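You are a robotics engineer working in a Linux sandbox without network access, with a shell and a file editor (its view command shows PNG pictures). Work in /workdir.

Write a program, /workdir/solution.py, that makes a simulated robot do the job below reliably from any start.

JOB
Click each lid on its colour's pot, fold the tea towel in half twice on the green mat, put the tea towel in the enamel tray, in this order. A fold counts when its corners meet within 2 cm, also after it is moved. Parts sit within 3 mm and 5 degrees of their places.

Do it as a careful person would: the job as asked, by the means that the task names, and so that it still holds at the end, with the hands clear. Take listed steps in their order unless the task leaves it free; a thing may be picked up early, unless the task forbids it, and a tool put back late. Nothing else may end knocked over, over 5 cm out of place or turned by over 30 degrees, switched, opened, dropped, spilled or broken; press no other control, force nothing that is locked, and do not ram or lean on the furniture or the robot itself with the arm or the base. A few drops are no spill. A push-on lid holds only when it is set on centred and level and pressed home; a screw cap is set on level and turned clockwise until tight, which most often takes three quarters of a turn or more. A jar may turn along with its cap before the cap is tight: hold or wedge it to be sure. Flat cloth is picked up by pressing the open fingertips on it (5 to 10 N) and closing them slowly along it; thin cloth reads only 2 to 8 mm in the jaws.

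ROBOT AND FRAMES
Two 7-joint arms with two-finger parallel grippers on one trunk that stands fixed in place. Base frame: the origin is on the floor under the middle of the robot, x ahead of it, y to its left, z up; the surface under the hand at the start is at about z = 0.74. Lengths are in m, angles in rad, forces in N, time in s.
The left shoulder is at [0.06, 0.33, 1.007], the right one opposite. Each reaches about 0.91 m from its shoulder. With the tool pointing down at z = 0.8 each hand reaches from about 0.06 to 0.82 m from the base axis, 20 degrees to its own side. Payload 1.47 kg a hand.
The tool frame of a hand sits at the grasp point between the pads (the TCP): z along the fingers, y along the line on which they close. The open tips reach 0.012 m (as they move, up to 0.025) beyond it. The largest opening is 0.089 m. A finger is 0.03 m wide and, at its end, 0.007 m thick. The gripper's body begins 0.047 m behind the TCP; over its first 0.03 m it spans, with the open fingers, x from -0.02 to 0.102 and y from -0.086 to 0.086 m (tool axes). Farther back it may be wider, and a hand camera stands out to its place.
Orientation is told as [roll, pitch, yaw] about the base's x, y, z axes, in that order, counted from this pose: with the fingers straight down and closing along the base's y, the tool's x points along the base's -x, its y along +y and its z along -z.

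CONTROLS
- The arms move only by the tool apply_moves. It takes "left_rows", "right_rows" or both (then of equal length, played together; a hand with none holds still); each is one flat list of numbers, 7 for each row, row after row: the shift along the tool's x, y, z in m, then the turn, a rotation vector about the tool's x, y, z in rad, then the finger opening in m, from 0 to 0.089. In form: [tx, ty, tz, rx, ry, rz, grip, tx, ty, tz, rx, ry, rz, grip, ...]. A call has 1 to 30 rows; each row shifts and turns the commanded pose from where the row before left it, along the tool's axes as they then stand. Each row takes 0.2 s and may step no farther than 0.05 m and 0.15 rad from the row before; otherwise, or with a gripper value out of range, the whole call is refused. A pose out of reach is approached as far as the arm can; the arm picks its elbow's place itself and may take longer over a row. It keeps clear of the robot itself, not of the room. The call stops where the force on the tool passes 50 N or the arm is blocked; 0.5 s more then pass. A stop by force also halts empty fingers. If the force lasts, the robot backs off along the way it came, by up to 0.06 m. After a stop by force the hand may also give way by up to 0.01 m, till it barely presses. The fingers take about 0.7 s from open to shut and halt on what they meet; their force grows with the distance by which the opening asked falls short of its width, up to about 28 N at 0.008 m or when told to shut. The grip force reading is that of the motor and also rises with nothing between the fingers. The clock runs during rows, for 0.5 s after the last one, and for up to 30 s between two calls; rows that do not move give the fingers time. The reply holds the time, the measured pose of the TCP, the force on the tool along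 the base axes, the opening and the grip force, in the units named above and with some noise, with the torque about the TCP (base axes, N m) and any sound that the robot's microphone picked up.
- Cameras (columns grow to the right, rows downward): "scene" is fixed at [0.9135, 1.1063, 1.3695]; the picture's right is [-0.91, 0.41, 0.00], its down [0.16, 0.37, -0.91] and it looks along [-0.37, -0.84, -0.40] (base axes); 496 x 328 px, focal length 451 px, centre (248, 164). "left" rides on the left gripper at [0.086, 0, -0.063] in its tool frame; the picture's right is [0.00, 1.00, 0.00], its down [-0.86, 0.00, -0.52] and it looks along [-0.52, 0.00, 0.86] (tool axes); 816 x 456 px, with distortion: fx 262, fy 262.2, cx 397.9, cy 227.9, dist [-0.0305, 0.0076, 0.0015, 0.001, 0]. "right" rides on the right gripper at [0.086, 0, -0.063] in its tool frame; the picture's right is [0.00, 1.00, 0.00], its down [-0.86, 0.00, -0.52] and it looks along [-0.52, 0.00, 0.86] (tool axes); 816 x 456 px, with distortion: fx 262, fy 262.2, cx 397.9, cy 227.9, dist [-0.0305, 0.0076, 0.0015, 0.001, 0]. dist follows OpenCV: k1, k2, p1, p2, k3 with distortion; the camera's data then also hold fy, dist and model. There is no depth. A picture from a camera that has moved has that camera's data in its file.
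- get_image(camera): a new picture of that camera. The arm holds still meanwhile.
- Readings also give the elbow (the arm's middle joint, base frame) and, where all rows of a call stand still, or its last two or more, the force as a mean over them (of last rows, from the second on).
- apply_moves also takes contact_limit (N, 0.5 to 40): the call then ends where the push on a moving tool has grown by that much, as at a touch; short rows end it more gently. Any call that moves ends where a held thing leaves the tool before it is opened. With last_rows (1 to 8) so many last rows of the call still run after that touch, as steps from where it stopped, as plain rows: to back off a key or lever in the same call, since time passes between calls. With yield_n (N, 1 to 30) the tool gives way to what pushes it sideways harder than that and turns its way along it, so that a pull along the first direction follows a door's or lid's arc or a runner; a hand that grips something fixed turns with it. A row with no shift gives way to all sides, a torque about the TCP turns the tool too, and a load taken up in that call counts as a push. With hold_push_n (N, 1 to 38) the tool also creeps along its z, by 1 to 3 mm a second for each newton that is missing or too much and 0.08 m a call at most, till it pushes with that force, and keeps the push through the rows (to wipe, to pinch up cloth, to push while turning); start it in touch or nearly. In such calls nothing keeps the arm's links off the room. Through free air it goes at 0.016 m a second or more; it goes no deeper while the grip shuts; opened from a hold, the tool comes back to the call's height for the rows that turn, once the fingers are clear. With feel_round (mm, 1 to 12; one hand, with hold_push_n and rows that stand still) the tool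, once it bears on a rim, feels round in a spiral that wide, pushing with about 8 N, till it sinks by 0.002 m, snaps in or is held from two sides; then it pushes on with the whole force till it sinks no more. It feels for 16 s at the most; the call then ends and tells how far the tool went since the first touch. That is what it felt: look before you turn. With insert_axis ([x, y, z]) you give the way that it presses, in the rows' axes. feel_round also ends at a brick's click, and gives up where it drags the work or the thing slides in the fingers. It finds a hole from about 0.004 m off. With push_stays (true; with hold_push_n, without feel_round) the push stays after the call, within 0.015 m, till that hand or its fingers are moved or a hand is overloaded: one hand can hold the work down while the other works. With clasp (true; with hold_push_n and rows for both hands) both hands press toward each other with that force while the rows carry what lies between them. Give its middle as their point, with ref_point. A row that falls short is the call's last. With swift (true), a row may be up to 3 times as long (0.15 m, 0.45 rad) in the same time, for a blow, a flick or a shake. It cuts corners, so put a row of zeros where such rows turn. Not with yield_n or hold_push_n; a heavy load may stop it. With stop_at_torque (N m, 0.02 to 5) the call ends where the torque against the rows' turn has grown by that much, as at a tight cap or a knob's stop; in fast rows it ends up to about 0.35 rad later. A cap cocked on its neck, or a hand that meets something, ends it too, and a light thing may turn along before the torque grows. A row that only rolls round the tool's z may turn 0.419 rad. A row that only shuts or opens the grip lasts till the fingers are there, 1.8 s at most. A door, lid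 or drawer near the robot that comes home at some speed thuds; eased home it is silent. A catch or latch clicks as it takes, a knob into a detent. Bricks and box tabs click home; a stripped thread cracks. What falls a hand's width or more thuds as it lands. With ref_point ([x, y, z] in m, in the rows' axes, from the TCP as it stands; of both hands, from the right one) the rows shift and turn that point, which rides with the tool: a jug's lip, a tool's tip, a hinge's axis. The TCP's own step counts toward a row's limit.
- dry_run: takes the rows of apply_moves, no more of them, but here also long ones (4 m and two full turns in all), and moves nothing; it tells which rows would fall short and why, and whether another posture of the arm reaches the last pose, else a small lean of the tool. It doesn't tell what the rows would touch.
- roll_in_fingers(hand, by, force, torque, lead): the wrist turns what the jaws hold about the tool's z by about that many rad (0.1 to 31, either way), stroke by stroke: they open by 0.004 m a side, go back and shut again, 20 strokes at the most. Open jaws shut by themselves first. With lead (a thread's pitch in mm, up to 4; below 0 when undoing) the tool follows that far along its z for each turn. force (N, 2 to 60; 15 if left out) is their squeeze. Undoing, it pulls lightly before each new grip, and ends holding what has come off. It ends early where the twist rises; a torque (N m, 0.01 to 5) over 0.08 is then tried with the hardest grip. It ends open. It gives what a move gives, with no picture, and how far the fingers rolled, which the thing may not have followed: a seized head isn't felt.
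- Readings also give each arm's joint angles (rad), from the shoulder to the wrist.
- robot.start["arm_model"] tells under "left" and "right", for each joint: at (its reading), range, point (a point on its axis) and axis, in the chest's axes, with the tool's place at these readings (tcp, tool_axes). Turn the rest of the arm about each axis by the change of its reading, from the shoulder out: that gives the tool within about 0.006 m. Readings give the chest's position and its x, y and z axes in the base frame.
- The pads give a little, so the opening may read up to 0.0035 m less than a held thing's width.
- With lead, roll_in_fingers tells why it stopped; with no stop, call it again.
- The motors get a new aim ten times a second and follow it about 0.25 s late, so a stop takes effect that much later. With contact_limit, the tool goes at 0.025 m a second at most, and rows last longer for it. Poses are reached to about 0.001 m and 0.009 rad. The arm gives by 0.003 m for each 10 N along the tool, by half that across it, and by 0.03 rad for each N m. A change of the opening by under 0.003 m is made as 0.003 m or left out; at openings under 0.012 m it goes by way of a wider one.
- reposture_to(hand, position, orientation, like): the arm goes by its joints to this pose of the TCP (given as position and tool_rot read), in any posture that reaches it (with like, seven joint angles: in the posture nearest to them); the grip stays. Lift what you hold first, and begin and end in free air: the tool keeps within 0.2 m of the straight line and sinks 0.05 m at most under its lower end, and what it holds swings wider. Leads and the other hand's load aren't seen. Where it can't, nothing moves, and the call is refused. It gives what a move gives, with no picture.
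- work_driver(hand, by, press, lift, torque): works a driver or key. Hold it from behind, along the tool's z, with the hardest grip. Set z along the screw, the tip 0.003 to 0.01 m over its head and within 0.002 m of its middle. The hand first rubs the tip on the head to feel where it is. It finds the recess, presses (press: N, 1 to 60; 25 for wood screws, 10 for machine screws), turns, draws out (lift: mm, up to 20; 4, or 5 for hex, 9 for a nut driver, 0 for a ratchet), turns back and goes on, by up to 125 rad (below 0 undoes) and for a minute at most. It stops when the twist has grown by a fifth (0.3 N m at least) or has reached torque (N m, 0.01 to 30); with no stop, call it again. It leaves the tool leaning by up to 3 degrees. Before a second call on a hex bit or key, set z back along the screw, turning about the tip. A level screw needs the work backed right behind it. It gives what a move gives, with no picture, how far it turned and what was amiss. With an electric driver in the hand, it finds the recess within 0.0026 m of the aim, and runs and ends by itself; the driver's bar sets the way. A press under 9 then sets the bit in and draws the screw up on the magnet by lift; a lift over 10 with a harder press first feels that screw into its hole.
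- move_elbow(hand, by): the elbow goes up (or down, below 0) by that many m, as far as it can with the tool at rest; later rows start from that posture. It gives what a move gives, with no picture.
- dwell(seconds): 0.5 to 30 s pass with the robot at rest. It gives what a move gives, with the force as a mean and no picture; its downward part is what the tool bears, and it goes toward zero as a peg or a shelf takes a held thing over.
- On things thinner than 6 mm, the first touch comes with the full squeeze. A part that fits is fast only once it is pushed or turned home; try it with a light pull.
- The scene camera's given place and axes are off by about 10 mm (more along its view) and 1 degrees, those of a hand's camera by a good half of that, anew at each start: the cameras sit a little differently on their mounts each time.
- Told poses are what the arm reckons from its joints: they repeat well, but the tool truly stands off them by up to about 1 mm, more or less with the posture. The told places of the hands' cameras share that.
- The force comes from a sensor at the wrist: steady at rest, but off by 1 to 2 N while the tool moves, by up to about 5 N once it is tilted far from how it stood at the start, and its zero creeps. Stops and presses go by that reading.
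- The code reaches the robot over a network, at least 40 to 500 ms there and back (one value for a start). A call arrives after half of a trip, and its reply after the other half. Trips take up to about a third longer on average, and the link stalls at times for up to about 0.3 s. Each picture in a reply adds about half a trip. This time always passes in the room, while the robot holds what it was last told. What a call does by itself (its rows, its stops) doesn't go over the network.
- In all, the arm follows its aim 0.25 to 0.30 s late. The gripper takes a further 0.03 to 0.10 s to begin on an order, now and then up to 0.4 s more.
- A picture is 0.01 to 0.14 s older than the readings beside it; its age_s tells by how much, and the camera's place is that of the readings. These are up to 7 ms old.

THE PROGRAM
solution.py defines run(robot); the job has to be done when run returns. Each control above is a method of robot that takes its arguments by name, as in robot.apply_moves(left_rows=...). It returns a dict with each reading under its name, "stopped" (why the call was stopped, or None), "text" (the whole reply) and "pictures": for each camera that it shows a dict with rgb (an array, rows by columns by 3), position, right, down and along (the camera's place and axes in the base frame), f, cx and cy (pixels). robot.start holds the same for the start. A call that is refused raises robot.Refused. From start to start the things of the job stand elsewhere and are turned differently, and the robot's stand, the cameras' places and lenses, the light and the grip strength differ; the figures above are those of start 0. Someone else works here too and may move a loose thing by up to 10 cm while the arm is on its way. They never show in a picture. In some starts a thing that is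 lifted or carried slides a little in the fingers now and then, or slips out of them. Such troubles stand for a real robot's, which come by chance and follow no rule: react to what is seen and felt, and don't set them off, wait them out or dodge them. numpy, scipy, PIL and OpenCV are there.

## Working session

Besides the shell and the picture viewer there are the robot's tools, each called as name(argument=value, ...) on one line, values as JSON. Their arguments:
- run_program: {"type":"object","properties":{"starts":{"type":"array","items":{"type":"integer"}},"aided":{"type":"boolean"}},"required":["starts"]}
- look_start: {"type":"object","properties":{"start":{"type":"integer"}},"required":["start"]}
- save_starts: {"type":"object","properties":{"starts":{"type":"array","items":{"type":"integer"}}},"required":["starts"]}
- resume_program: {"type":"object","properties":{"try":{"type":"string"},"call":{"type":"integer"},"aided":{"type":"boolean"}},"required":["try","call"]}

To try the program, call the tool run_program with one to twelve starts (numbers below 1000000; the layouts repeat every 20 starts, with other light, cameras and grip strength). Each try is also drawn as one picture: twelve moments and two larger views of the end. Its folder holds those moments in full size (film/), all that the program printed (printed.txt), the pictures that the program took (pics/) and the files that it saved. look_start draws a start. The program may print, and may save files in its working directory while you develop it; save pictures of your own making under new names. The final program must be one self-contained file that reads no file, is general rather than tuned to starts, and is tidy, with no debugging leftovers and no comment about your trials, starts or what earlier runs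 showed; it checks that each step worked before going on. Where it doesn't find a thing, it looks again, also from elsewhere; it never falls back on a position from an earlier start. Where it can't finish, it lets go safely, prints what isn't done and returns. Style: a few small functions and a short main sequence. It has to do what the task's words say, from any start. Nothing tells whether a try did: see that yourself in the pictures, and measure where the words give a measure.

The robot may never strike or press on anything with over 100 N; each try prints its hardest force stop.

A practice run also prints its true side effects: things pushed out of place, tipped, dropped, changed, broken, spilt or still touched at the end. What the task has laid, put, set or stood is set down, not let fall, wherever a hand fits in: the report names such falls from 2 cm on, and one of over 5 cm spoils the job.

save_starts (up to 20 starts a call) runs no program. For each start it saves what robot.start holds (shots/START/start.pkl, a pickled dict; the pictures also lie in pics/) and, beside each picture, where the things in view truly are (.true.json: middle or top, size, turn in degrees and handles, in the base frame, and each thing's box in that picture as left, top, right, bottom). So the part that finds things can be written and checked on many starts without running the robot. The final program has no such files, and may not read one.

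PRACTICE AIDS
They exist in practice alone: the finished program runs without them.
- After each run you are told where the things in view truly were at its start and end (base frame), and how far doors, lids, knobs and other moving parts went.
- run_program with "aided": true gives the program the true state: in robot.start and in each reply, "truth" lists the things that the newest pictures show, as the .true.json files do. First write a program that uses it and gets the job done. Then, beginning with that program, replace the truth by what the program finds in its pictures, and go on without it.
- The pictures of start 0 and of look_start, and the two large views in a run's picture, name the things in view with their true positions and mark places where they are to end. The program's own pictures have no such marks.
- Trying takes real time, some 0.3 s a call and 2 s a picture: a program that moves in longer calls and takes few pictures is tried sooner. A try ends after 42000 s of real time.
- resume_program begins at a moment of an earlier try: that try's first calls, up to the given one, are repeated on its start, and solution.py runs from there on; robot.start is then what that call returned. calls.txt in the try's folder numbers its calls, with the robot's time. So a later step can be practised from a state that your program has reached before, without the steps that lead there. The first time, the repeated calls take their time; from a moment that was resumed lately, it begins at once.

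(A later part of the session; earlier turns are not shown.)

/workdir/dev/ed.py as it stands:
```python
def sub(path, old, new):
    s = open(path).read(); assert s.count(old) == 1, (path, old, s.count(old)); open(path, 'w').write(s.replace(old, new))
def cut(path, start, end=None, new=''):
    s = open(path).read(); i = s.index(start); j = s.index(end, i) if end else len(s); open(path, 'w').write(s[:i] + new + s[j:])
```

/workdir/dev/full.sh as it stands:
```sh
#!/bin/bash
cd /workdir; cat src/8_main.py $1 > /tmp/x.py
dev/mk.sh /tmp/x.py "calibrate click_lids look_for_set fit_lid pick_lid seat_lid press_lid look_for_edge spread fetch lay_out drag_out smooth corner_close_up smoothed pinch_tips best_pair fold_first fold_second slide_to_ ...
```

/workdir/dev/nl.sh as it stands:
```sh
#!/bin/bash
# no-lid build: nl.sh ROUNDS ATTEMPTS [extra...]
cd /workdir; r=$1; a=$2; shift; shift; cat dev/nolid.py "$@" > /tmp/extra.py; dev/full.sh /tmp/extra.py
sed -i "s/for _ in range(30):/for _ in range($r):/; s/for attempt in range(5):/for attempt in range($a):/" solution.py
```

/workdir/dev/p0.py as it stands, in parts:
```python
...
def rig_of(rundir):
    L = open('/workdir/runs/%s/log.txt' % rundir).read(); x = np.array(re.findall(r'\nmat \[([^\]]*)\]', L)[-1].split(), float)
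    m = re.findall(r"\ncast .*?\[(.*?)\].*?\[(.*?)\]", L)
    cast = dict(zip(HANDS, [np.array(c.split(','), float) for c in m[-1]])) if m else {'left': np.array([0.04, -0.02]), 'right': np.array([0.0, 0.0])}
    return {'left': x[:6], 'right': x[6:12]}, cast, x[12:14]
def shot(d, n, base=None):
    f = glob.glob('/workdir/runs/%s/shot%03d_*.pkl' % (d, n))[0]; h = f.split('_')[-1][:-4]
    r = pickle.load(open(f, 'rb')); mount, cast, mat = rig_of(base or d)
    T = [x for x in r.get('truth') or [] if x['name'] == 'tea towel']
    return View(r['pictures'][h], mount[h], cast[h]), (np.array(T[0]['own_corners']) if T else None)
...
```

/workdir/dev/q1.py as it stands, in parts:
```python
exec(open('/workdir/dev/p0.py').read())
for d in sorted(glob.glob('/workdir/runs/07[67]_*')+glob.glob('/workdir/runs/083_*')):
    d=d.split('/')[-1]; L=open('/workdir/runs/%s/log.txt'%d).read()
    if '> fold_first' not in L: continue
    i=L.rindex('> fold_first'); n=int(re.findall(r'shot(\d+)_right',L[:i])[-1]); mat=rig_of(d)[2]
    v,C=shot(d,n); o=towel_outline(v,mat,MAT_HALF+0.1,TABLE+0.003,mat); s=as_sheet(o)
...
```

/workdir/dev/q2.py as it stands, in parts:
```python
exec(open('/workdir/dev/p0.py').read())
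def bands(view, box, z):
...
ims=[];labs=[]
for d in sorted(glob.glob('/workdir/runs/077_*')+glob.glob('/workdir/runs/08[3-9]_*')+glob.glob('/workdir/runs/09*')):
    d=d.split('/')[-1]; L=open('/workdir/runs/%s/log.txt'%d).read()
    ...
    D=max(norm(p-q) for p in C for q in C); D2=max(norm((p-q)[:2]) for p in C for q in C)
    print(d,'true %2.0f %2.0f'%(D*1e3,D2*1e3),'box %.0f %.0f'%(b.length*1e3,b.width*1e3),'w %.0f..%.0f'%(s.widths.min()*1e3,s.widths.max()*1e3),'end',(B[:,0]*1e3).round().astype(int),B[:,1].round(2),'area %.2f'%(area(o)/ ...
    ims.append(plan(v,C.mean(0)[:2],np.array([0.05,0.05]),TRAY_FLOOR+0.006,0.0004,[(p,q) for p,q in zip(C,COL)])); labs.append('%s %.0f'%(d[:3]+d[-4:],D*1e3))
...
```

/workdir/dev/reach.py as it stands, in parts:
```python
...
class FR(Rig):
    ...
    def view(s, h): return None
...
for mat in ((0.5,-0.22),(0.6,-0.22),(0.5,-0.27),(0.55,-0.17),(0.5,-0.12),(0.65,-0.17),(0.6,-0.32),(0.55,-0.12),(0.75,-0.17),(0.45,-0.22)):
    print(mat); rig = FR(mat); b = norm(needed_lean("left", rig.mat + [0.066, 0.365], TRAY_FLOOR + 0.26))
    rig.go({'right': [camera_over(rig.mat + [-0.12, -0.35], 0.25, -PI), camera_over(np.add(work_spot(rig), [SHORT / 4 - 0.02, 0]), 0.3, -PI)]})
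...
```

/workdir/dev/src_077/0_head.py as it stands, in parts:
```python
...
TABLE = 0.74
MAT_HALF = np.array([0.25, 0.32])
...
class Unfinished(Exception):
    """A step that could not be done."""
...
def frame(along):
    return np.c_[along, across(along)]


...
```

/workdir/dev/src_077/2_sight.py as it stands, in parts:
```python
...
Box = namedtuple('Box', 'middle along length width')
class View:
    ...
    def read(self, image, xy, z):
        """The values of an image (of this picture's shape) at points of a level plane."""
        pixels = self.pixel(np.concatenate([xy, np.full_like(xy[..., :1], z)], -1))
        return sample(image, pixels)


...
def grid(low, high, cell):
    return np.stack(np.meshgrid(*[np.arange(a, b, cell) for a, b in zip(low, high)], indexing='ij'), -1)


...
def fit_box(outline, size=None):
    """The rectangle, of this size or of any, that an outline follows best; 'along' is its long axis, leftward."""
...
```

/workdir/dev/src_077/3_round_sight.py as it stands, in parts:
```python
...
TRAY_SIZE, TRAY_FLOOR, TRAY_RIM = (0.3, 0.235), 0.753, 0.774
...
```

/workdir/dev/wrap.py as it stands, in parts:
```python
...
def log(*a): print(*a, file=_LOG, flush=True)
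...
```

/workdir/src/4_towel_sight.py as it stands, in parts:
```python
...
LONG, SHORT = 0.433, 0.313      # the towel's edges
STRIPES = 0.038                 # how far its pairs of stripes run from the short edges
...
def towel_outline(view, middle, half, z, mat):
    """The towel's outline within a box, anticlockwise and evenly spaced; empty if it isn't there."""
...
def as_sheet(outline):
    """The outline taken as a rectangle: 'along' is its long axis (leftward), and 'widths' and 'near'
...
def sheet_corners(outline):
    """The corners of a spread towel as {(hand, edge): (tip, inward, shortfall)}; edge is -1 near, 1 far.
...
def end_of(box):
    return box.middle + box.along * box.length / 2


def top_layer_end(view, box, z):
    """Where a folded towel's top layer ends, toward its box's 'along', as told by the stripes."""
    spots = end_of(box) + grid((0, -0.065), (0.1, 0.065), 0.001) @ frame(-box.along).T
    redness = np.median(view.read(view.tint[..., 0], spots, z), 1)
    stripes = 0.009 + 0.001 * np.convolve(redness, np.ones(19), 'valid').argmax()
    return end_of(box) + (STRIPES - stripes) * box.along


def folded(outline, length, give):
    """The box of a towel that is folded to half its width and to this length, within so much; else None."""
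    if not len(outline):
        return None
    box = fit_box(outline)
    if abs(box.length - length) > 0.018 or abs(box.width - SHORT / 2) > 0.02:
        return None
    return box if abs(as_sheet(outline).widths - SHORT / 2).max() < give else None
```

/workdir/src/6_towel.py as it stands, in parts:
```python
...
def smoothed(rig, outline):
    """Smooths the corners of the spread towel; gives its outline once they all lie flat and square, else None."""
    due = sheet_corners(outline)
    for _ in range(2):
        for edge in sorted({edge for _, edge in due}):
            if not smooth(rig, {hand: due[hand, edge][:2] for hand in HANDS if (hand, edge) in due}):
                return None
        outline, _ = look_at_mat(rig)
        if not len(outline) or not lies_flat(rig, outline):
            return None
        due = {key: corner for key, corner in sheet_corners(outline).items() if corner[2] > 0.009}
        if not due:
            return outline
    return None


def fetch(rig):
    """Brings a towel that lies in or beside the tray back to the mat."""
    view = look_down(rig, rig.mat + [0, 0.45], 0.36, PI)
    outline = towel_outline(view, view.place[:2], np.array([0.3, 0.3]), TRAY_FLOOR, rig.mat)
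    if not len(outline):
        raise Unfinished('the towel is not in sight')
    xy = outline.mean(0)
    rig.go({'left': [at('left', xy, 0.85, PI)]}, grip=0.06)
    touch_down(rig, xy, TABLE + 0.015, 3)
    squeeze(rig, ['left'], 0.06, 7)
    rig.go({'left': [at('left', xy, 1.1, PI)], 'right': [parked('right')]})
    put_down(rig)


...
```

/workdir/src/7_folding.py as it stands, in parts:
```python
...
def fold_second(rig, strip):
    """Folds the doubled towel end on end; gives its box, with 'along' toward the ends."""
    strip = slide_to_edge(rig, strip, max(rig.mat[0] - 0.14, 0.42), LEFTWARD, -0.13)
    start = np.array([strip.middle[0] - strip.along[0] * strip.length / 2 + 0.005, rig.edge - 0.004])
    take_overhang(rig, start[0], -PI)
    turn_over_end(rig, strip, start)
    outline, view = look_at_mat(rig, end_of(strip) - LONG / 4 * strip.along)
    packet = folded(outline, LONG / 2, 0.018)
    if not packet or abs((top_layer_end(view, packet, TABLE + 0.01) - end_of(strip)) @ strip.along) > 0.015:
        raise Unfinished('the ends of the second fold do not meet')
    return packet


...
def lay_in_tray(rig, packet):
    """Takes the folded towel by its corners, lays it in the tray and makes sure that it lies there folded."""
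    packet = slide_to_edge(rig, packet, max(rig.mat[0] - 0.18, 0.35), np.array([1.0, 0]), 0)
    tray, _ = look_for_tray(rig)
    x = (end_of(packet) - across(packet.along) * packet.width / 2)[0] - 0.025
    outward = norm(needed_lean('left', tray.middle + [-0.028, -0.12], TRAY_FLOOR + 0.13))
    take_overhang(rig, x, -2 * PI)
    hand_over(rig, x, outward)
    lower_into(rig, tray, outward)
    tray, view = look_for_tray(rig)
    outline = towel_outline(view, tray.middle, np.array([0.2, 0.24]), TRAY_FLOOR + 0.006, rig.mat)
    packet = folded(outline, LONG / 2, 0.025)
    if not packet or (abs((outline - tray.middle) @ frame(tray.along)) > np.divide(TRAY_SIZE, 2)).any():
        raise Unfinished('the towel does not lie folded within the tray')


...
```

View /workdir/dev/v.png

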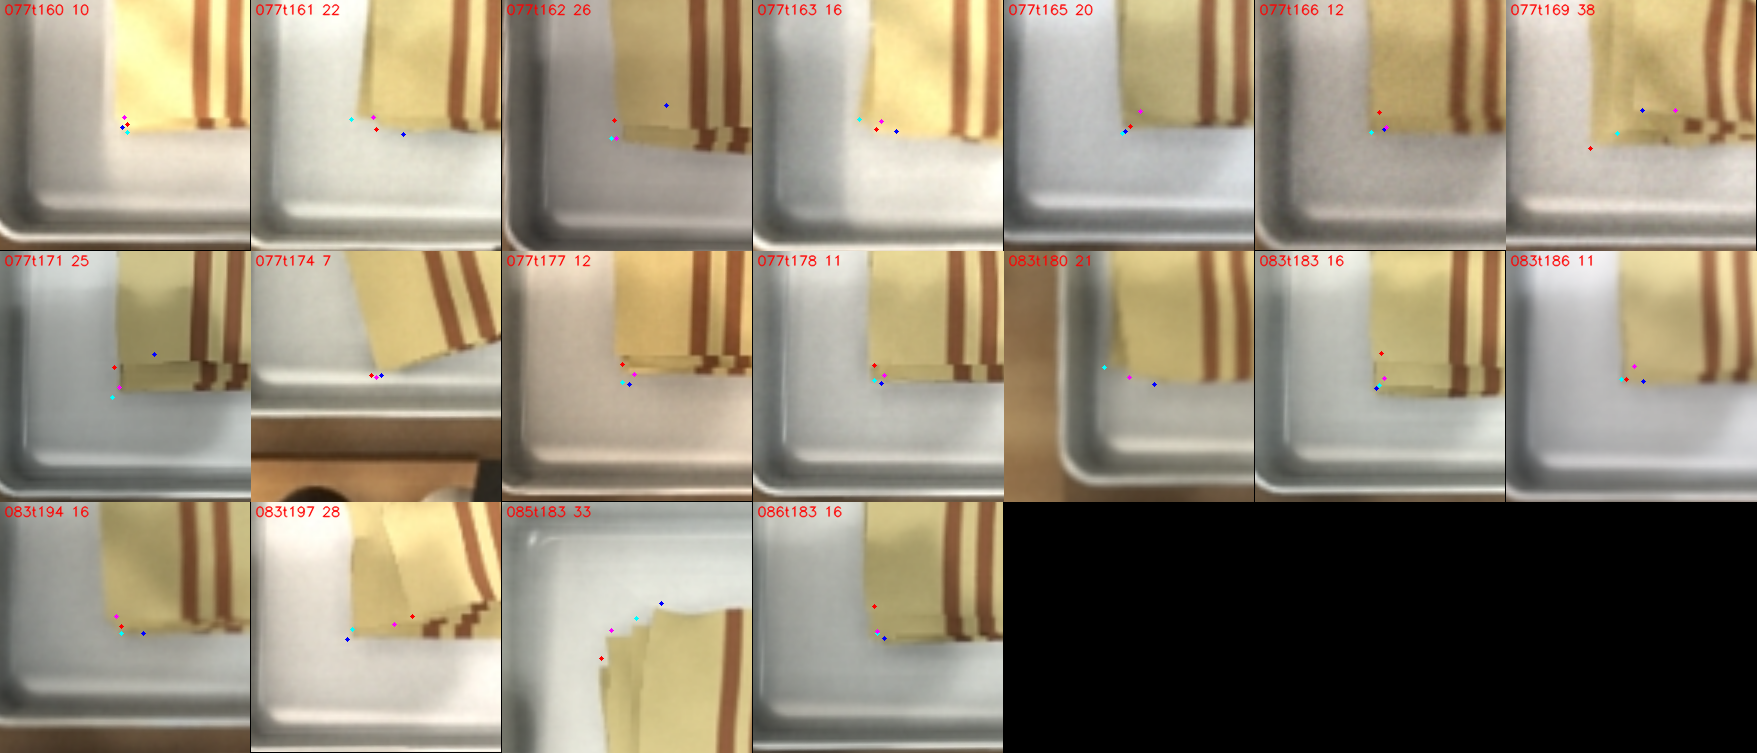

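```bash
cd /workdir; python3 - <<'E'
import sys; sys.path.insert(0,'dev')
from ed import *
p='src/4_towel_sight.py'
cut(p,"def top_layer_end","def folded",'''def top_layer_off(view, box, end, z):
    """How far at most a folded towel's top layer ends from this point, as told by its stripes in five lanes."""
    spots = end + grid((0, -0.07), (0.0995, 0.0695), 0.001) @ frame(-box.along).T
    lanes = np.median(view.read(view.tint[..., 0], spots, z).reshape(len(spots), 5, -1), 2).T
    return max(abs(0.009 + 0.001 * np.convolve(lane, np.ones(19), 'valid').argmax() - STRIPES) for lane in lanes)


''')
p='src/7_folding.py'
sub(p,"abs((top_layer_end(view, packet, TABLE + 0.01) - end_of(strip)) @ strip.along) > 0.015:","top_layer_off(view, packet, end_of(strip), TABLE + 0.01) > 0.016:")
sub(p,'''    if not packet or (abs((outline - tray.middle) @ frame(tray.along)) > np.divide(TRAY_SIZE, 2)).any():
        raise Unfinished('the towel does not lie folded within the tray')
''','''    if not packet or top_layer_off(view, packet, end_of(packet), TRAY_FLOOR + 0.008) > 0.0115:
        raise Unfinished('the towel does not lie folded in the tray')
    if (abs((outline - tray.middle) @ frame(tray.along)) > np.divide(TRAY_SIZE, 2)).any():
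        raise Unfinished("the towel hangs over the tray's rim")
''')
p='src/6_towel.py'
sub(p,'''        due = {key: corner for key, corner in sheet_corners(outline).items() if corner[2] > 0.009}
''','''        widths = as_sheet(outline).widths
        pleated = {'left': widths[-3:].min() < SHORT - 0.008, 'right': widths[:3].min() < SHORT - 0.008}
        due = {(hand, edge): corner for (hand, edge), corner in sheet_corners(outline).items() if corner[2] > 0.009 or pleated[hand]}
''')
E
sed -i 's/top_layer_end/top_layer_off/' dev/full.sh
cat > dev/q3.py <<'E'
exec(open('/workdir/dev/p0.py').read())
for d in sorted(glob.glob('/workdir/runs/077_*')+glob.glob('/workdir/runs/083_*')+glob.glob('/workdir/runs/08[7-9]_*')+glob.glob('/workdir/runs/09*')):
    d=d.split('/')[-1]; L=open('/workdir/runs/%s/log.txt'%d).read()
    if '< turn_over_end' not in L: continue
    i=L.rindex('< turn_over_end'); n=int(re.findall(r'shot(\d+)_right',L[i:])[0]); mat=rig_of(d)[2]
    a=eval(re.findall(r'< slide_to_edge (.*)',L[:i])[-1]); strip=Box(np.array(a[0]),np.array(a[1]),*a[2:])
    v,C=shot(d,n); o=towel_outline(v,mat,MAT_HALF+0.1,TABLE+0.003,mat); b=fit_box(o); s=as_sheet(o)
    D=max(norm(p-q) for p in C for q in C); D2=max(norm((p-q)[:2]) for p in C for q in C)
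    print(d,'true %2.0f %2.0f'%(D*1e3,D2*1e3),'box %.0f %.0f'%(b.length*1e3,b.width*1e3),'w %.0f..%.0f'%(s.widths.min()*1e3,s.widths.max()*1e3),'off %.0f'%(1e3*top_layer_off(v,b,end_of(strip),TABLE+0.01)),'ends',((end_of(b)-end_of(strip))*1e3).round())
E
python3 dev/q3.py
```

```text
077_start160 true 14  5 box 220 159 w 158..163 off 8 ends [-0. -2.]
077_start161 true 15 11 box 220 161 w 158..163 off 10 ends [-1. -2.]
077_start162 true 40 35 box 218 159 w 157..164 off 12 ends [-2. -1.]
077_start163 true 14 11 box 219 161 w 159..168 off 9 ends [-1. -2.]
077_start165 true 11  5 box 220 160 w 158..167 off 8 ends [-2. -3.]
077_start166 true 17 10 box 220 161 w 160..165 off 10 ends [-2. -4.]
077_start169 true 28 27 box 220 159 w 156..165 off 11 ends [-0. -4.]
077_start171 true 33 26 box 219 160 w 160..162 off 11 ends [-2. -2.]
077_start174 true 10  8 box 220 159 w 157..164 off 10 ends [-1.  1.]
077_start177 true 14  9 box 219 160 w 158..164 off 12 ends [-2. -2.]
077_start178 true 12  7 box 220 160 w 158..165 off 9 ends [-1. -2.]
083_start180 true 18 11 box 219 160 w 158..162 off 12 ends [-1. -1.]
083_start183 true 11  7 box 219 159 w 158..164 off 8 ends [-2. -2.]
083_start186 true  7  7 box 219 160 w 158..165 off 10 ends [-0. -4.]
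083_start191 true 29 22 box 220 161 w 158..169 off 17 ends [-1. -2.]
083_start194 true 19 14 box 219 158 w 156..164 off 13 ends [-0. -0.]
083_start197 true 16  9 box 219 159 w 156..163 off 11 ends [-3. -2.]
```

```bash
cd /workdir; sed -i 's/TABLE + 0.01) > 0.016:/TABLE + 0.01) > 0.014:/' src/7_folding.py; sed -i "s/at('left', xy, 1.1, PI)/at('left', xy, 1.15, PI)/" src/6_towel.py; sed -i 's/rig.mat + \[0.066, 0.365\], TRAY_FLOOR + 0.26/rig.mat + [0.022, 0.37], TRAY_FLOOR + 0.13/' dev/reach.py; python3 dev/reach.py; dev/nl.sh 14 2; mkdir -p dev/src_087; cp src/* dev/src_087
```

```text
(0.5, -0.22)
(0.6, -0.22)
(0.5, -0.27)
(0.55, -0.17)
(0.5, -0.12)
(0.65, -0.17)
(0.6, -0.32)
    take_overhang right 0 [ 0.51 -0.7   0.85 -6.28  0.    0.75] r 0.644 e 0.000 q7 2.27 [-0.9  1.2 -0.   0.6  0.5  1.9  2.3]
    take_overhang right 0 [ 0.51 -0.69  0.75 -6.28  0.    0.75] r 0.635 e 0.000 q7 2.28 [-0.9  1.2 -0.   0.8  0.5  1.7  2.2]
(0.55, -0.12)
(0.75, -0.17)
    turn_over_end right 1 [ 0.62 -0.07  0.82 -3.14 -0.   -0.7 ] r 0.629 e 0.000 q7 0.65 [ 0.7  1.1  0.   0.9 -0.5  1.6  0.7]
    take_overhang right 0 [ 0.66 -0.55  0.85 -6.28  0.    0.75] r 0.650 e 0.001 q7 2.57 [-0.6  1.3  0.3  0.4  0.4  1.8  2.6]
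    take_overhang right 0 [ 0.66 -0.54  0.75 -6.28  0.    0.75] r 0.645 e 0.000 q7 2.58 [-0.6  1.4  0.1  0.6  0.6  1.6  2.5]
    take_overhang right 1 [ 0.66 -0.51  0.75 -6.28  0.    0.75] r 0.627 e 0.000 q7 2.62 [-0.5  1.2  0.   0.9  0.6  1.5  2.4]
    hand_over right 0 [ 0.66 -0.53  0.81 -6.28  0.    0.75] r 0.634 e 0.000 q7 2.60 [-0.5  1.2  0.   0.8  0.6  1.6  2.5]
    lower_into left 0 [ 0.77  0.05  1.01  3.17  0.1  -0.6 ] r 0.654 e 0.006 q7 0.23 [ 0.1  1.1  0.4  0.5  0.2  1.3  0.3]
    lower_into left 0 [ 0.77  0.06  0.94  3.17  0.1  -0.6 ] r 0.636 e 0.000 q7 0.21 [ 0.1  1.   0.1  0.8  0.5  1.2  0.1]
    lower_into left 1 [ 0.77  0.37  0.82  3.17  0.1  -0.6 ] r 0.633 e 0.000 q7 -0.22 [-0.3  1.1  0.   0.8  0.6  1.3 -0.4]
    lower_into left 2 [ 0.77  0.39  0.8   3.17  0.1  -0.6 ] r 0.638 e 0.000 q7 -0.25 [-0.3  1.2  0.   0.7  0.6  1.3 -0.4]
    lower_into left 0 [ 0.77  0.41  0.79  3.17  0.1  -0.6 ] r 0.646 e 0.000 q7 -0.28 [-0.3  1.3  0.   0.6  0.6  1.4 -0.4]
    lower_into left 0 [ 0.77  0.44  0.8   3.17  0.1  -0.55] r 0.651 e 0.002 q7 -0.31 [-0.4  1.4  0.3  0.4  0.3  1.5 -0.3]
    lower_into left 1 [ 0.77  0.45  0.84  3.16  0.1  -0.3 ] r 0.638 e 0.000 q7 -0.26 [-0.3  1.5  0.   0.   0.3  1.6 -0.2]
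(0.45, -0.22)
```

```bash
cd /workdir; sed -i 's/tray.middle + \[-0.028, -0.12\], TRAY_FLOOR + 0.13/tray.middle, TRAY_FLOOR + 0.2/' src/7_folding.py; sed -i 's/rig.mat + \[0.022, 0.37\], TRAY_FLOOR + 0.13))/rig.mat + [0.05, 0.49], TRAY_FLOOR + 0.2)); print("  outward", b)/' dev/reach.py; python3 dev/reach.py | grep -v take_over; dev/nl.sh 14 2; cp src/* dev/src_087
```

```text
(0.5, -0.22)
  outward 0.0
(0.6, -0.22)
  outward 0.0
(0.5, -0.27)
  outward 0.0
(0.55, -0.17)
  outward 0.0
(0.5, -0.12)
  outward 0.0
(0.65, -0.17)
  outward 0.0
(0.6, -0.32)
  outward 0.0
(0.55, -0.12)
  outward 0.0
(0.75, -0.17)
  outward 0.24000000000000002
    turn_over_end right 1 [ 0.62 -0.07  0.82 -3.14 -0.   -0.7 ] r 0.629 e 0.000 q7 0.65 [ 0.7  1.1  0.   0.9 -0.5  1.6  0.7]
    hand_over right 0 [ 0.66 -0.53  0.81 -6.28  0.    0.75] r 0.634 e 0.000 q7 2.60 [-0.5  1.2  0.   0.8  0.6  1.6  2.5]
(0.45, -0.22)
  outward 0.0
```

run_program(starts=[200,201,202,203,205,206,207,209,211,214,217,218], aided=true)

```text
start 200: the program ran to its end; ended at 367 s after 159 calls; force stops 0; side effects: none; picture: runs/087_start200/film.png
truly, at the start (base frame, m): pot lid middle [0.307, 0.208, 0.757], turned -90.0 degrees; pot lid middle [0.296, 0.409, 0.757], turned -54.0 degrees; pot lid middle [0.307, 0.147, 0.757], turned -90.0 degrees; pot lid middle [0.307, 0.27, 0.757], turned -90.0 degrees; pot lid middle [0.307, 0.332, 0.757], turned -90.0 degrees; tea towel middle [0.379, -0.346, 0.761], its own corners [[0.411, -0.306, 0.741], [0.424, -0.482, 0.745], [0.39, -0.354, 0.796], [0.311, -0.227, 0.741]], 25% lying open; green mat top [0.5, -0.22, 0.74], turned 90.0 degrees; enamel tray top [0.55, 0.27, 0.753], turned -90.0 degrees; finger paint set middle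 [0.385, 0.27, 0.769], turned -90.0 degrees; finger paint board middle [0.475, 0.27, 0.744], turned -90.0 degrees; enamel tray middle [0.55, 0.27, 0.761], turned -90.0 degrees; drying rack middle [0.58, 0.615, 0.754], turned -90.0 degrees
truly, at the end (base frame, m): pot lid middle [0.307, 0.208, 0.757], turned -90.0 degrees; pot lid middle [0.296, 0.409, 0.757], turned -54.0 degrees; pot lid middle [0.307, 0.147, 0.757], turned -90.0 degrees; pot lid middle [0.307, 0.27, 0.757], turned -90.0 degrees; pot lid middle [0.307, 0.332, 0.757], turned -90.0 degrees; tea towel middle [0.549, 0.268, 0.757], its own corners [[0.473, 0.373, 0.761], [0.47, 0.368, 0.757], [0.472, 0.374, 0.756], [0.476, 0.367, 0.762]], 26% lying open; green mat top [0.5, -0.22, 0.74], turned 90.0 degrees; enamel tray top [0.55, 0.27, 0.753], turned -90.0 degrees; finger paint set middle [0.385, 0.27, 0.769], turned -90.0 degrees; finger paint board middle [0.475, 0.27, 0.744], turned -90.0 degrees; enamel tray middle [0.55, 0.27, 0.761], turned -90.0 degrees; drying rack middle [0.58, 0.615, 0.754], turned -90.0 degrees

start 201: the program ran to its end; ended at 294 s after 132 calls; force stops 0; side effects: none; picture: runs/087_start201/film.png
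truly, at the start (base frame, m): pot lid middle [0.407, 0.208, 0.757], turned -90.0 degrees; pot lid middle [0.39, 0.431, 0.754], turned 35.0 degrees; pot lid middle [0.364, 0.133, 0.754], turned 26.0 degrees; pot lid middle [0.407, 0.27, 0.757], turned -90.0 degrees; pot lid middle [0.407, 0.332, 0.757], turned -90.0 degrees; tea towel middle [0.472, -0.37, 0.763], its own corners [[0.468, -0.334, 0.741], [0.554, -0.488, 0.745], [0.518, -0.411, 0.796], [0.357, -0.278, 0.743]], 25% lying open; green mat top [0.6, -0.22, 0.74], turned 90.0 degrees; enamel tray top [0.65, 0.27, 0.753], turned -90.0 degrees; finger paint set middle [0.485, 0.27, 0.769], turned -90.0 degrees; finger paint board middle [0.575, 0.27, 0.744], turned -90.0 degrees; enamel tray middle [0.65, 0.27, 0.761], turned -90.0 degrees
truly, at the end (base frame, m): pot lid middle [0.407, 0.208, 0.757], turned -90.0 degrees; pot lid middle [0.39, 0.431, 0.754], turned 35.0 degrees; pot lid middle [0.364, 0.133, 0.754], turned 26.0 degrees; pot lid middle [0.407, 0.27, 0.757], turned -90.0 degrees; pot lid middle [0.407, 0.332, 0.757], turned -90.0 degrees; tea towel middle [0.651, 0.264, 0.757], its own corners [[0.576, 0.37, 0.757], [0.576, 0.367, 0.756], [0.576, 0.368, 0.754], [0.58, 0.371, 0.765]], 26% lying open; green mat top [0.6, -0.22, 0.74], turned 90.0 degrees; enamel tray top [0.65, 0.27, 0.753], turned -90.0 degrees; finger paint set middle [0.485, 0.27, 0.769], turned -90.0 degrees; finger paint board middle [0.575, 0.27, 0.744], turned -90.0 degrees; enamel tray middle [0.65, 0.27, 0.761], turned -90.0 degrees; drying rack middle [0.68, 0.615, 0.754], turned -90.0 degrees

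start 202: the program ran to its end; ended at 453 s after 184 calls; force stops 0; side effects: none; picture: runs/087_start202/film.png
truly, at the start (base frame, m): pot lid middle [0.307, 0.159, 0.757], turned -90.0 degrees; pot lid middle [0.283, 0.376, 0.754], turned -48.0 degrees; pot lid middle [0.307, 0.097, 0.757], turned -90.0 degrees; pot lid middle [0.307, 0.22, 0.757], turned -90.0 degrees; pot lid middle [0.307, 0.282, 0.757], turned -90.0 degrees; tea towel middle [0.378, -0.464, 0.759], its own corners [[0.398, -0.408, 0.741], [0.494, -0.561, 0.746], [0.417, -0.503, 0.782], [0.236, -0.368, 0.741]], 30% lying open; green mat top [0.5, -0.27, 0.74], turned 90.0 degrees; enamel tray top [0.55, 0.22, 0.753], turned -90.0 degrees; finger paint set middle [0.385, 0.22, 0.769], turned -90.0 degrees; finger paint board middle [0.475, 0.22, 0.744], turned -90.0 degrees; enamel tray middle [0.55, 0.22, 0.761], turned -90.0 degrees
truly, at the end (base frame, m): pot lid middle [0.307, 0.159, 0.757], turned -90.0 degrees; pot lid middle [0.283, 0.376, 0.754], turned -48.0 degrees; pot lid middle [0.307, 0.097, 0.757], turned -90.0 degrees; pot lid middle [0.307, 0.22, 0.757], turned -90.0 degrees; pot lid middle [0.307, 0.282, 0.757], turned -90.0 degrees; tea towel middle [0.553, 0.214, 0.757], its own corners [[0.483, 0.317, 0.763], [0.471, 0.311, 0.754], [0.471, 0.317, 0.758], [0.473, 0.314, 0.759]], 26% lying open; green mat top [0.5, -0.27, 0.74], turned 90.0 degrees; enamel tray top [0.55, 0.22, 0.753], turned -90.0 degrees; finger paint set middle [0.385, 0.22, 0.769], turned -90.0 degrees; finger paint board middle [0.475, 0.22, 0.744], turned -90.0 degrees; enamel tray middle [0.55, 0.22, 0.761], turned -90.0 degrees; drying rack middle [0.58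, 0.565, 0.754], turned -90.0 degrees

start 203: the program ran to its end; ended at 386 s after 161 calls; force stops 0; side effects: none; picture: runs/087_start203/film.png
truly, at the start (base frame, m): pot lid middle [0.357, 0.209, 0.757], turned -90.0 degrees; pot lid middle [0.337, 0.433, 0.754], turned 119.0 degrees; pot lid middle [0.324, 0.128, 0.755], turned -28.0 degrees; pot lid middle [0.357, 0.27, 0.757], turned -90.0 degrees; pot lid middle [0.357, 0.332, 0.757], turned -90.0 degrees; tea towel middle [0.414, -0.411, 0.76], its own corners [[0.416, -0.376, 0.741], [0.51, -0.512, 0.744], [0.457, -0.446, 0.791], [0.299, -0.308, 0.741]], 28% lying open; green mat top [0.55, -0.22, 0.74], turned 90.0 degrees; enamel tray top [0.6, 0.27, 0.753], turned -90.0 degrees; finger paint set middle [0.435, 0.27, 0.769], turned -90.0 degrees; finger paint board middle [0.525, 0.27, 0.744], turned -90.0 degrees; enamel tray middle [0.6, 0.27, 0.761], turned -90.0 degrees
truly, at the end (base frame, m): pot lid middle [0.357, 0.209, 0.757], turned -90.0 degrees; pot lid middle [0.337, 0.433, 0.754], turned 119.0 degrees; pot lid middle [0.324, 0.128, 0.755], turned -28.0 degrees; pot lid middle [0.357, 0.27, 0.757], turned -90.0 degrees; pot lid middle [0.357, 0.332, 0.757], turned -90.0 degrees; tea towel middle [0.597, 0.263, 0.757], its own corners [[0.528, 0.367, 0.767], [0.528, 0.369, 0.764], [0.527, 0.374, 0.754], [0.532, 0.363, 0.768]], 26% lying open; green mat top [0.55, -0.22, 0.74], turned 90.0 degrees; enamel tray top [0.6, 0.27, 0.753], turned -90.0 degrees; finger paint set middle [0.435, 0.27, 0.769], turned -90.0 degrees; finger paint board middle [0.525, 0.27, 0.744], turned -90.0 degrees; enamel tray middle [0.6, 0.27, 0.761], turned -90.0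 degrees; drying rack middle [0.63, 0.615, 0.754], turned -90.0 degrees

start 205: the program ran to its end; ended at 280 s after 129 calls; force stops 0; side effects: none; picture: runs/087_start205/film.png
truly, at the start (base frame, m): pot lid middle [0.357, 0.258, 0.757], turned -90.0 degrees; pot lid middle [0.332, 0.445, 0.757], turned 27.0 degrees; pot lid middle [0.364, 0.15, 0.754], turned 25.0 degrees; pot lid middle [0.357, 0.32, 0.757], turned -90.0 degrees; pot lid middle [0.357, 0.382, 0.757], turned -90.0 degrees; tea towel middle [0.392, -0.35, 0.759], its own corners [[0.399, -0.3, 0.741], [0.481, -0.452, 0.743], [0.429, -0.399, 0.791], [0.298, -0.243, 0.741]], 29% lying open; green mat top [0.55, -0.17, 0.74], turned 90.0 degrees; enamel tray top [0.6, 0.32, 0.753], turned -90.0 degrees; finger paint set middle [0.435, 0.32, 0.769], turned -90.0 degrees; finger paint board middle [0.525, 0.32, 0.744], turned -90.0 degrees; enamel tray middle [0.6, 0.32, 0.761], turned -90.0 degrees
truly, at the end (base frame, m): pot lid middle [0.357, 0.258, 0.757], turned -90.0 degrees; pot lid middle [0.332, 0.445, 0.757], turned 28.0 degrees; pot lid middle [0.364, 0.15, 0.754], turned 25.0 degrees; pot lid middle [0.357, 0.32, 0.757], turned -90.0 degrees; pot lid middle [0.357, 0.382, 0.757], turned -90.0 degrees; tea towel middle [0.603, 0.312, 0.757], its own corners [[0.53, 0.415, 0.757], [0.526, 0.417, 0.755], [0.525, 0.415, 0.754], [0.535, 0.418, 0.764]], 26% lying open; green mat top [0.55, -0.17, 0.74], turned 90.0 degrees; enamel tray top [0.6, 0.32, 0.753], turned -90.0 degrees; finger paint set middle [0.435, 0.32, 0.769], turned -90.0 degrees; finger paint board middle [0.525, 0.32, 0.744], turned -90.0 degrees; enamel tray middle [0.6,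 0.32, 0.761], turned -90.0 degrees; drying rack middle [0.63, 0.665, 0.754], turned -90.0 degrees

start 206: the program ran to its end; ended at 302 s after 129 calls; force stops 0; side effects: none; picture: runs/087_start206/film.png
truly, at the start (base frame, m): pot lid middle [0.307, 0.308, 0.757], turned -90.0 degrees; pot lid middle [0.292, 0.534, 0.755], turned 75.0 degrees; pot lid middle [0.32, 0.232, 0.757], turned 96.0 degrees; pot lid middle [0.307, 0.37, 0.757], turned -90.0 degrees; pot lid middle [0.293, 0.451, 0.757], turned 31.0 degrees; tea towel middle [0.357, -0.312, 0.76], its own corners [[0.37, -0.263, 0.741], [0.459, -0.404, 0.742], [0.392, -0.336, 0.8], [0.237, -0.236, 0.741]], 29% lying open; green mat top [0.5, -0.12, 0.74], turned 90.0 degrees; enamel tray top [0.55, 0.37, 0.753], turned -90.0 degrees
truly, at the end (base frame, m): pot lid middle [0.307, 0.308, 0.757], turned -90.0 degrees; pot lid middle [0.292, 0.534, 0.755], turned 75.0 degrees; pot lid middle [0.32, 0.232, 0.757], turned 96.0 degrees; pot lid middle [0.307, 0.37, 0.757], turned -90.0 degrees; pot lid middle [0.293, 0.451, 0.757], turned 31.0 degrees; tea towel middle [0.553, 0.366, 0.759], its own corners [[0.482, 0.474, 0.76], [0.481, 0.469, 0.756], [0.481, 0.472, 0.754], [0.487, 0.472, 0.763]], 24% lying open; green mat top [0.5, -0.12, 0.74], turned 90.0 degrees; enamel tray top [0.55, 0.37, 0.753], turned -90.0 degrees; finger paint set middle [0.385, 0.37, 0.769], turned -90.0 degrees; finger paint board middle [0.475, 0.37, 0.744], turned -90.0 degrees; enamel tray middle [0.55, 0.37, 0.761], turned -90.0 degrees; drying rack middle [0.58, 0.715, 0.754], turned -90.0 degrees

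start 207: the program ran to its end; ended at 886 s after 382 calls; force stops 0; side effects: none; picture: runs/087_start207/film.png
truly, at the start (base frame, m): pot lid middle [0.457, 0.258, 0.757], turned -90.0 degrees; pot lid middle [0.457, 0.443, 0.757], turned -90.0 degrees; pot lid middle [0.426, 0.163, 0.753], turned -18.0 degrees; pot lid middle [0.457, 0.32, 0.757], turned -90.0 degrees; pot lid middle [0.457, 0.382, 0.757], turned -90.0 degrees; tea towel middle [0.53, -0.377, 0.761], its own corners [[0.554, -0.338, 0.741], [0.603, -0.498, 0.742], [0.552, -0.426, 0.784], [0.441, -0.274, 0.741]], 25% lying open; green mat top [0.65, -0.17, 0.74], turned 90.0 degrees; enamel tray top [0.7, 0.32, 0.753], turned -90.0 degrees; finger paint set middle [0.535, 0.32, 0.769], turned -90.0 degrees; finger paint board middle [0.625, 0.32, 0.744], turned -90.0 degrees; enamel tray middle [0.7, 0.32, 0.761], turned -90.0 degrees
truly, at the end (base frame, m): pot lid middle [0.457, 0.258, 0.757], turned -90.0 degrees; pot lid middle [0.457, 0.443, 0.757], turned -90.0 degrees; pot lid middle [0.426, 0.163, 0.753], turned -18.0 degrees; pot lid middle [0.457, 0.32, 0.757], turned -90.0 degrees; pot lid middle [0.457, 0.382, 0.757], turned -90.0 degrees; tea towel middle [0.705, 0.318, 0.757], its own corners [[0.623, 0.414, 0.754], [0.636, 0.421, 0.76], [0.626, 0.423, 0.758], [0.623, 0.416, 0.755]], 26% lying open; green mat top [0.65, -0.17, 0.74], turned 90.0 degrees; enamel tray top [0.7, 0.32, 0.753], turned -90.0 degrees; finger paint set middle [0.535, 0.32, 0.769], turned -90.0 degrees; finger paint board middle [0.625, 0.32, 0.744], turned -90.0 degrees; enamel tray middle [0.7, 0.32, 0.761], turned -90.0 degrees; drying rack middle [0.73, 0.665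, 0.754], turned -90.0 degrees

start 209: the program ran to its end; ended at 714 s after 266 calls; force stops 0; side effects: none; picture: runs/087_start209/film.png
truly, at the start (base frame, m): pot lid middle [0.407, 0.109, 0.757], turned -90.0 degrees; pot lid middle [0.407, 0.293, 0.757], turned -90.0 degrees; pot lid middle [0.382, 0.009, 0.754], turned -22.0 degrees; pot lid middle [0.407, 0.17, 0.757], turned -90.0 degrees; pot lid middle [0.407, 0.232, 0.757], turned -90.0 degrees; tea towel middle [0.476, -0.511, 0.762], its own corners [[0.499, -0.46, 0.741], [0.525, -0.644, 0.743], [0.503, -0.571, 0.791], [0.409, -0.383, 0.741]], 27% lying open; green mat top [0.6, -0.32, 0.74], turned 90.0 degrees; enamel tray top [0.65, 0.17, 0.753], turned -90.0 degrees; finger paint set middle [0.485, 0.17, 0.769], turned -90.0 degrees; finger paint board middle [0.575, 0.17, 0.744], turned -90.0 degrees; enamel tray middle [0.65, 0.17, 0.761], turned -90.0 degrees
truly, at the end (base frame, m): pot lid middle [0.407, 0.109, 0.757], turned -90.0 degrees; pot lid middle [0.407, 0.293, 0.757], turned -90.0 degrees; pot lid middle [0.382, 0.009, 0.754], turned -22.0 degrees; pot lid middle [0.407, 0.17, 0.757], turned -90.0 degrees; pot lid middle [0.407, 0.232, 0.757], turned -90.0 degrees; tea towel middle [0.503, -0.369, 0.75], its own corners [[0.614, -0.136, 0.76], [0.422, -0.379, 0.746], [0.463, -0.613, 0.759], [0.489, -0.295, 0.741]], 37% lying open; green mat top [0.6, -0.32, 0.74], turned 90.0 degrees; enamel tray top [0.65, 0.17, 0.753], turned -90.0 degrees; finger paint set middle [0.485, 0.17, 0.769], turned -90.0 degrees; finger paint board middle [0.575, 0.17, 0.744], turned -90.0 degrees; enamel tray middle [0.65, 0.17, 0.761], turned -90.0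 degrees
Not done: fold the tea towel twice and put it in the tray (the towel could not be spread out).

start 211: the program ran to its end; ended at 928 s after 411 calls; force stops 0; side effects: none; picture: runs/087_start211/film.png
truly, at the start (base frame, m): pot lid middle [0.357, 0.309, 0.757], turned -90.0 degrees; pot lid middle [0.315, 0.496, 0.754], turned -57.0 degrees; pot lid middle [0.318, 0.23, 0.755], turned -134.0 degrees; pot lid middle [0.357, 0.37, 0.757], turned -90.0 degrees; pot lid middle [0.357, 0.432, 0.757], turned -90.0 degrees; tea towel middle [0.414, -0.301, 0.761], its own corners [[0.448, -0.252, 0.741], [0.478, -0.428, 0.743], [0.388, -0.431, 0.749], [0.339, -0.179, 0.741]], 31% lying open; green mat top [0.55, -0.12, 0.74], turned 90.0 degrees; enamel tray top [0.6, 0.37, 0.753], turned -90.0 degrees; finger paint set middle [0.435, 0.37, 0.769], turned -90.0 degrees; finger paint board middle [0.525, 0.37, 0.744], turned -90.0 degrees; enamel tray middle [0.6, 0.37, 0.761], turned -90.0 degrees; drying rack middle [0.63, 0.715, 0.754], turned -90.0 degrees
truly, at the end (base frame, m): pot lid middle [0.357, 0.309, 0.757], turned -90.0 degrees; pot lid middle [0.315, 0.496, 0.754], turned -57.0 degrees; pot lid middle [0.318, 0.23, 0.755], turned -134.0 degrees; pot lid middle [0.357, 0.37, 0.757], turned -90.0 degrees; pot lid middle [0.357, 0.432, 0.757], turned -90.0 degrees; tea towel middle [0.598, 0.365, 0.758], its own corners [[0.523, 0.471, 0.754], [0.537, 0.462, 0.772], [0.526, 0.466, 0.763], [0.537, 0.458, 0.756]], 26% lying open; green mat top [0.55, -0.12, 0.74], turned 90.0 degrees; enamel tray top [0.6, 0.37, 0.753], turned -90.0 degrees; finger paint set middle [0.435, 0.37, 0.769], turned -90.0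 degrees; finger paint board middle [0.525, 0.37, 0.744], turned -90.0 degrees; enamel tray middle [0.6, 0.37, 0.761], turned -90.0 degrees; drying rack middle [0.63, 0.715, 0.754], turned -90.0 degrees

start 214: the program ran to its end; ended at 540 s after 221 calls; force stops 0; side effects: none; picture: runs/087_start214/film.png
truly, at the start (base frame, m): pot lid middle [0.557, 0.259, 0.757], turned -90.0 degrees; pot lid middle [0.554, 0.477, 0.757], turned 95.0 degrees; pot lid middle [0.557, 0.197, 0.757], turned -90.0 degrees; pot lid middle [0.557, 0.32, 0.757], turned -90.0 degrees; pot lid middle [0.557, 0.382, 0.757], turned -90.0 degrees; tea towel middle [0.632, -0.327, 0.759], its own corners [[0.641, -0.278, 0.741], [0.734, -0.42, 0.744], [0.678, -0.372, 0.801], [0.515, -0.228, 0.741]], 30% lying open; green mat top [0.75, -0.17, 0.74], turned 90.0 degrees; enamel tray top [0.8, 0.32, 0.753], turned -90.0 degrees; finger paint set middle [0.635, 0.32, 0.769], turned -90.0 degrees
truly, at the end (base frame, m): pot lid middle [0.557, 0.259, 0.757], turned -90.0 degrees; pot lid middle [0.554, 0.477, 0.757], turned 95.0 degrees; pot lid middle [0.557, 0.197, 0.757], turned -90.0 degrees; pot lid middle [0.557, 0.32, 0.757], turned -90.0 degrees; pot lid middle [0.557, 0.382, 0.757], turned -90.0 degrees; tea towel middle [0.799, 0.316, 0.757], its own corners [[0.73, 0.425, 0.754], [0.732, 0.42, 0.765], [0.726, 0.42, 0.764], [0.728, 0.424, 0.755]], 26% lying open; green mat top [0.75, -0.17, 0.74], turned 90.0 degrees; enamel tray top [0.8, 0.32, 0.753], turned -90.0 degrees; finger paint set middle [0.635, 0.32, 0.769], turned -90.0 degrees; finger paint board middle [0.725, 0.32, 0.744], turned -90.0 degrees; enamel tray middle [0.8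, 0.32, 0.761], turned -90.0 degrees; drying rack middle [0.83, 0.665, 0.754], turned -90.0 degrees

start 217: the program ran to its end; ended at 993 s after 390 calls; force stops 0; side effects: none; picture: runs/087_start217/film.png
truly, at the start (base frame, m): pot lid middle [0.257, 0.208, 0.757], turned -90.0 degrees; pot lid middle [0.261, 0.44, 0.754], turned -105.0 degrees; pot lid middle [0.247, 0.117, 0.757], turned 129.0 degrees; pot lid middle [0.257, 0.27, 0.757], turned -90.0 degrees; pot lid middle [0.257, 0.332, 0.757], turned -90.0 degrees; tea towel middle [0.331, -0.399, 0.759], its own corners [[0.323, -0.362, 0.741], [0.451, -0.472, 0.743], [0.372, -0.424, 0.793], [0.21, -0.346, 0.741]], 25% lying open; green mat top [0.45, -0.22, 0.74], turned 90.0 degrees; enamel tray top [0.5, 0.27, 0.753], turned -90.0 degrees; enamel tray middle [0.5, 0.27, 0.761], turned -90.0 degrees; finger paint board middle [0.425, 0.27, 0.744], turned -90.0 degrees; finger paint set middle [0.335, 0.27, 0.769], turned -90.0 degrees; drying rack middle [0.53, 0.615, 0.754], turned -90.0 degrees
truly, at the end (base frame, m): pot lid middle [0.257, 0.209, 0.757], turned -90.0 degrees; pot lid middle [0.261, 0.44, 0.754], turned -105.0 degrees; pot lid middle [0.247, 0.117, 0.757], turned 129.0 degrees; pot lid middle [0.257, 0.27, 0.757], turned -90.0 degrees; pot lid middle [0.257, 0.332, 0.757], turned -90.0 degrees; tea towel middle [0.506, 0.267, 0.757], its own corners [[0.428, 0.371, 0.759], [0.426, 0.366, 0.758], [0.432, 0.372, 0.765], [0.429, 0.364, 0.756]], 25% lying open; green mat top [0.45, -0.22, 0.74], turned 90.0 degrees; enamel tray top [0.5, 0.27, 0.753], turned -90.0 degrees; finger paint set middle [0.335, 0.27, 0.769], turned -90.0 degrees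; finger paint board middle [0.425, 0.27, 0.744], turned -90.0 degrees; enamel tray middle [0.5, 0.27, 0.761], turned -90.0 degrees; drying rack middle [0.53, 0.615, 0.754], turned -90.0 degrees

start 218: the program ran to its end; ended at 529 s after 222 calls; force stops 0; side effects: none; picture: runs/087_start218/film.png
truly, at the start (base frame, m): pot lid middle [0.307, 0.308, 0.757], turned -90.0 degrees; pot lid middle [0.277, 0.537, 0.753], turned -146.0 degrees; pot lid middle [0.3, 0.203, 0.755], turned 114.0 degrees; pot lid middle [0.307, 0.37, 0.757], turned -90.0 degrees; pot lid middle [0.307, 0.432, 0.757], turned -90.0 degrees; tea towel middle [0.359, -0.274, 0.76], its own corners [[0.36, -0.244, 0.746], [0.451, -0.369, 0.744], [0.39, -0.311, 0.795], [0.26, -0.183, 0.741]], 25% lying open; green mat top [0.5, -0.12, 0.74], turned 90.0 degrees; enamel tray top [0.55, 0.37, 0.753], turned -90.0 degrees; finger paint set middle [0.385, 0.37, 0.769], turned -90.0 degrees; finger paint board middle [0.475, 0.37, 0.744], turned -90.0 degrees; enamel tray middle [0.55, 0.37, 0.761], turned -90.0 degrees
truly, at the end (base frame, m): pot lid middle [0.307, 0.308, 0.757], turned -90.0 degrees; pot lid middle [0.277, 0.537, 0.753], turned -146.0 degrees; pot lid middle [0.3, 0.203, 0.755], turned 114.0 degrees; pot lid middle [0.307, 0.37, 0.757], turned -90.0 degrees; pot lid middle [0.307, 0.432, 0.757], turned -90.0 degrees; tea towel middle [0.553, -0.084, 0.743], its own corners [[0.46, 0.157, 0.741], [0.399, -0.249, 0.772], [0.679, -0.307, 0.742], [0.623, 0.095, 0.744]], 81% lying open; green mat top [0.5, -0.12, 0.74], turned 90.0 degrees; enamel tray top [0.55, 0.37, 0.753], turned -90.0 degrees; enamel tray middle [0.55, 0.37, 0.761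], turned -90.0 degrees; finger paint board middle [0.475, 0.37, 0.744], turned -90.0 degrees; finger paint set middle [0.385, 0.37, 0.769], turned -90.0 degrees
Not done: fold the tea towel twice and put it in the tray (the towel could not be spread out).
```

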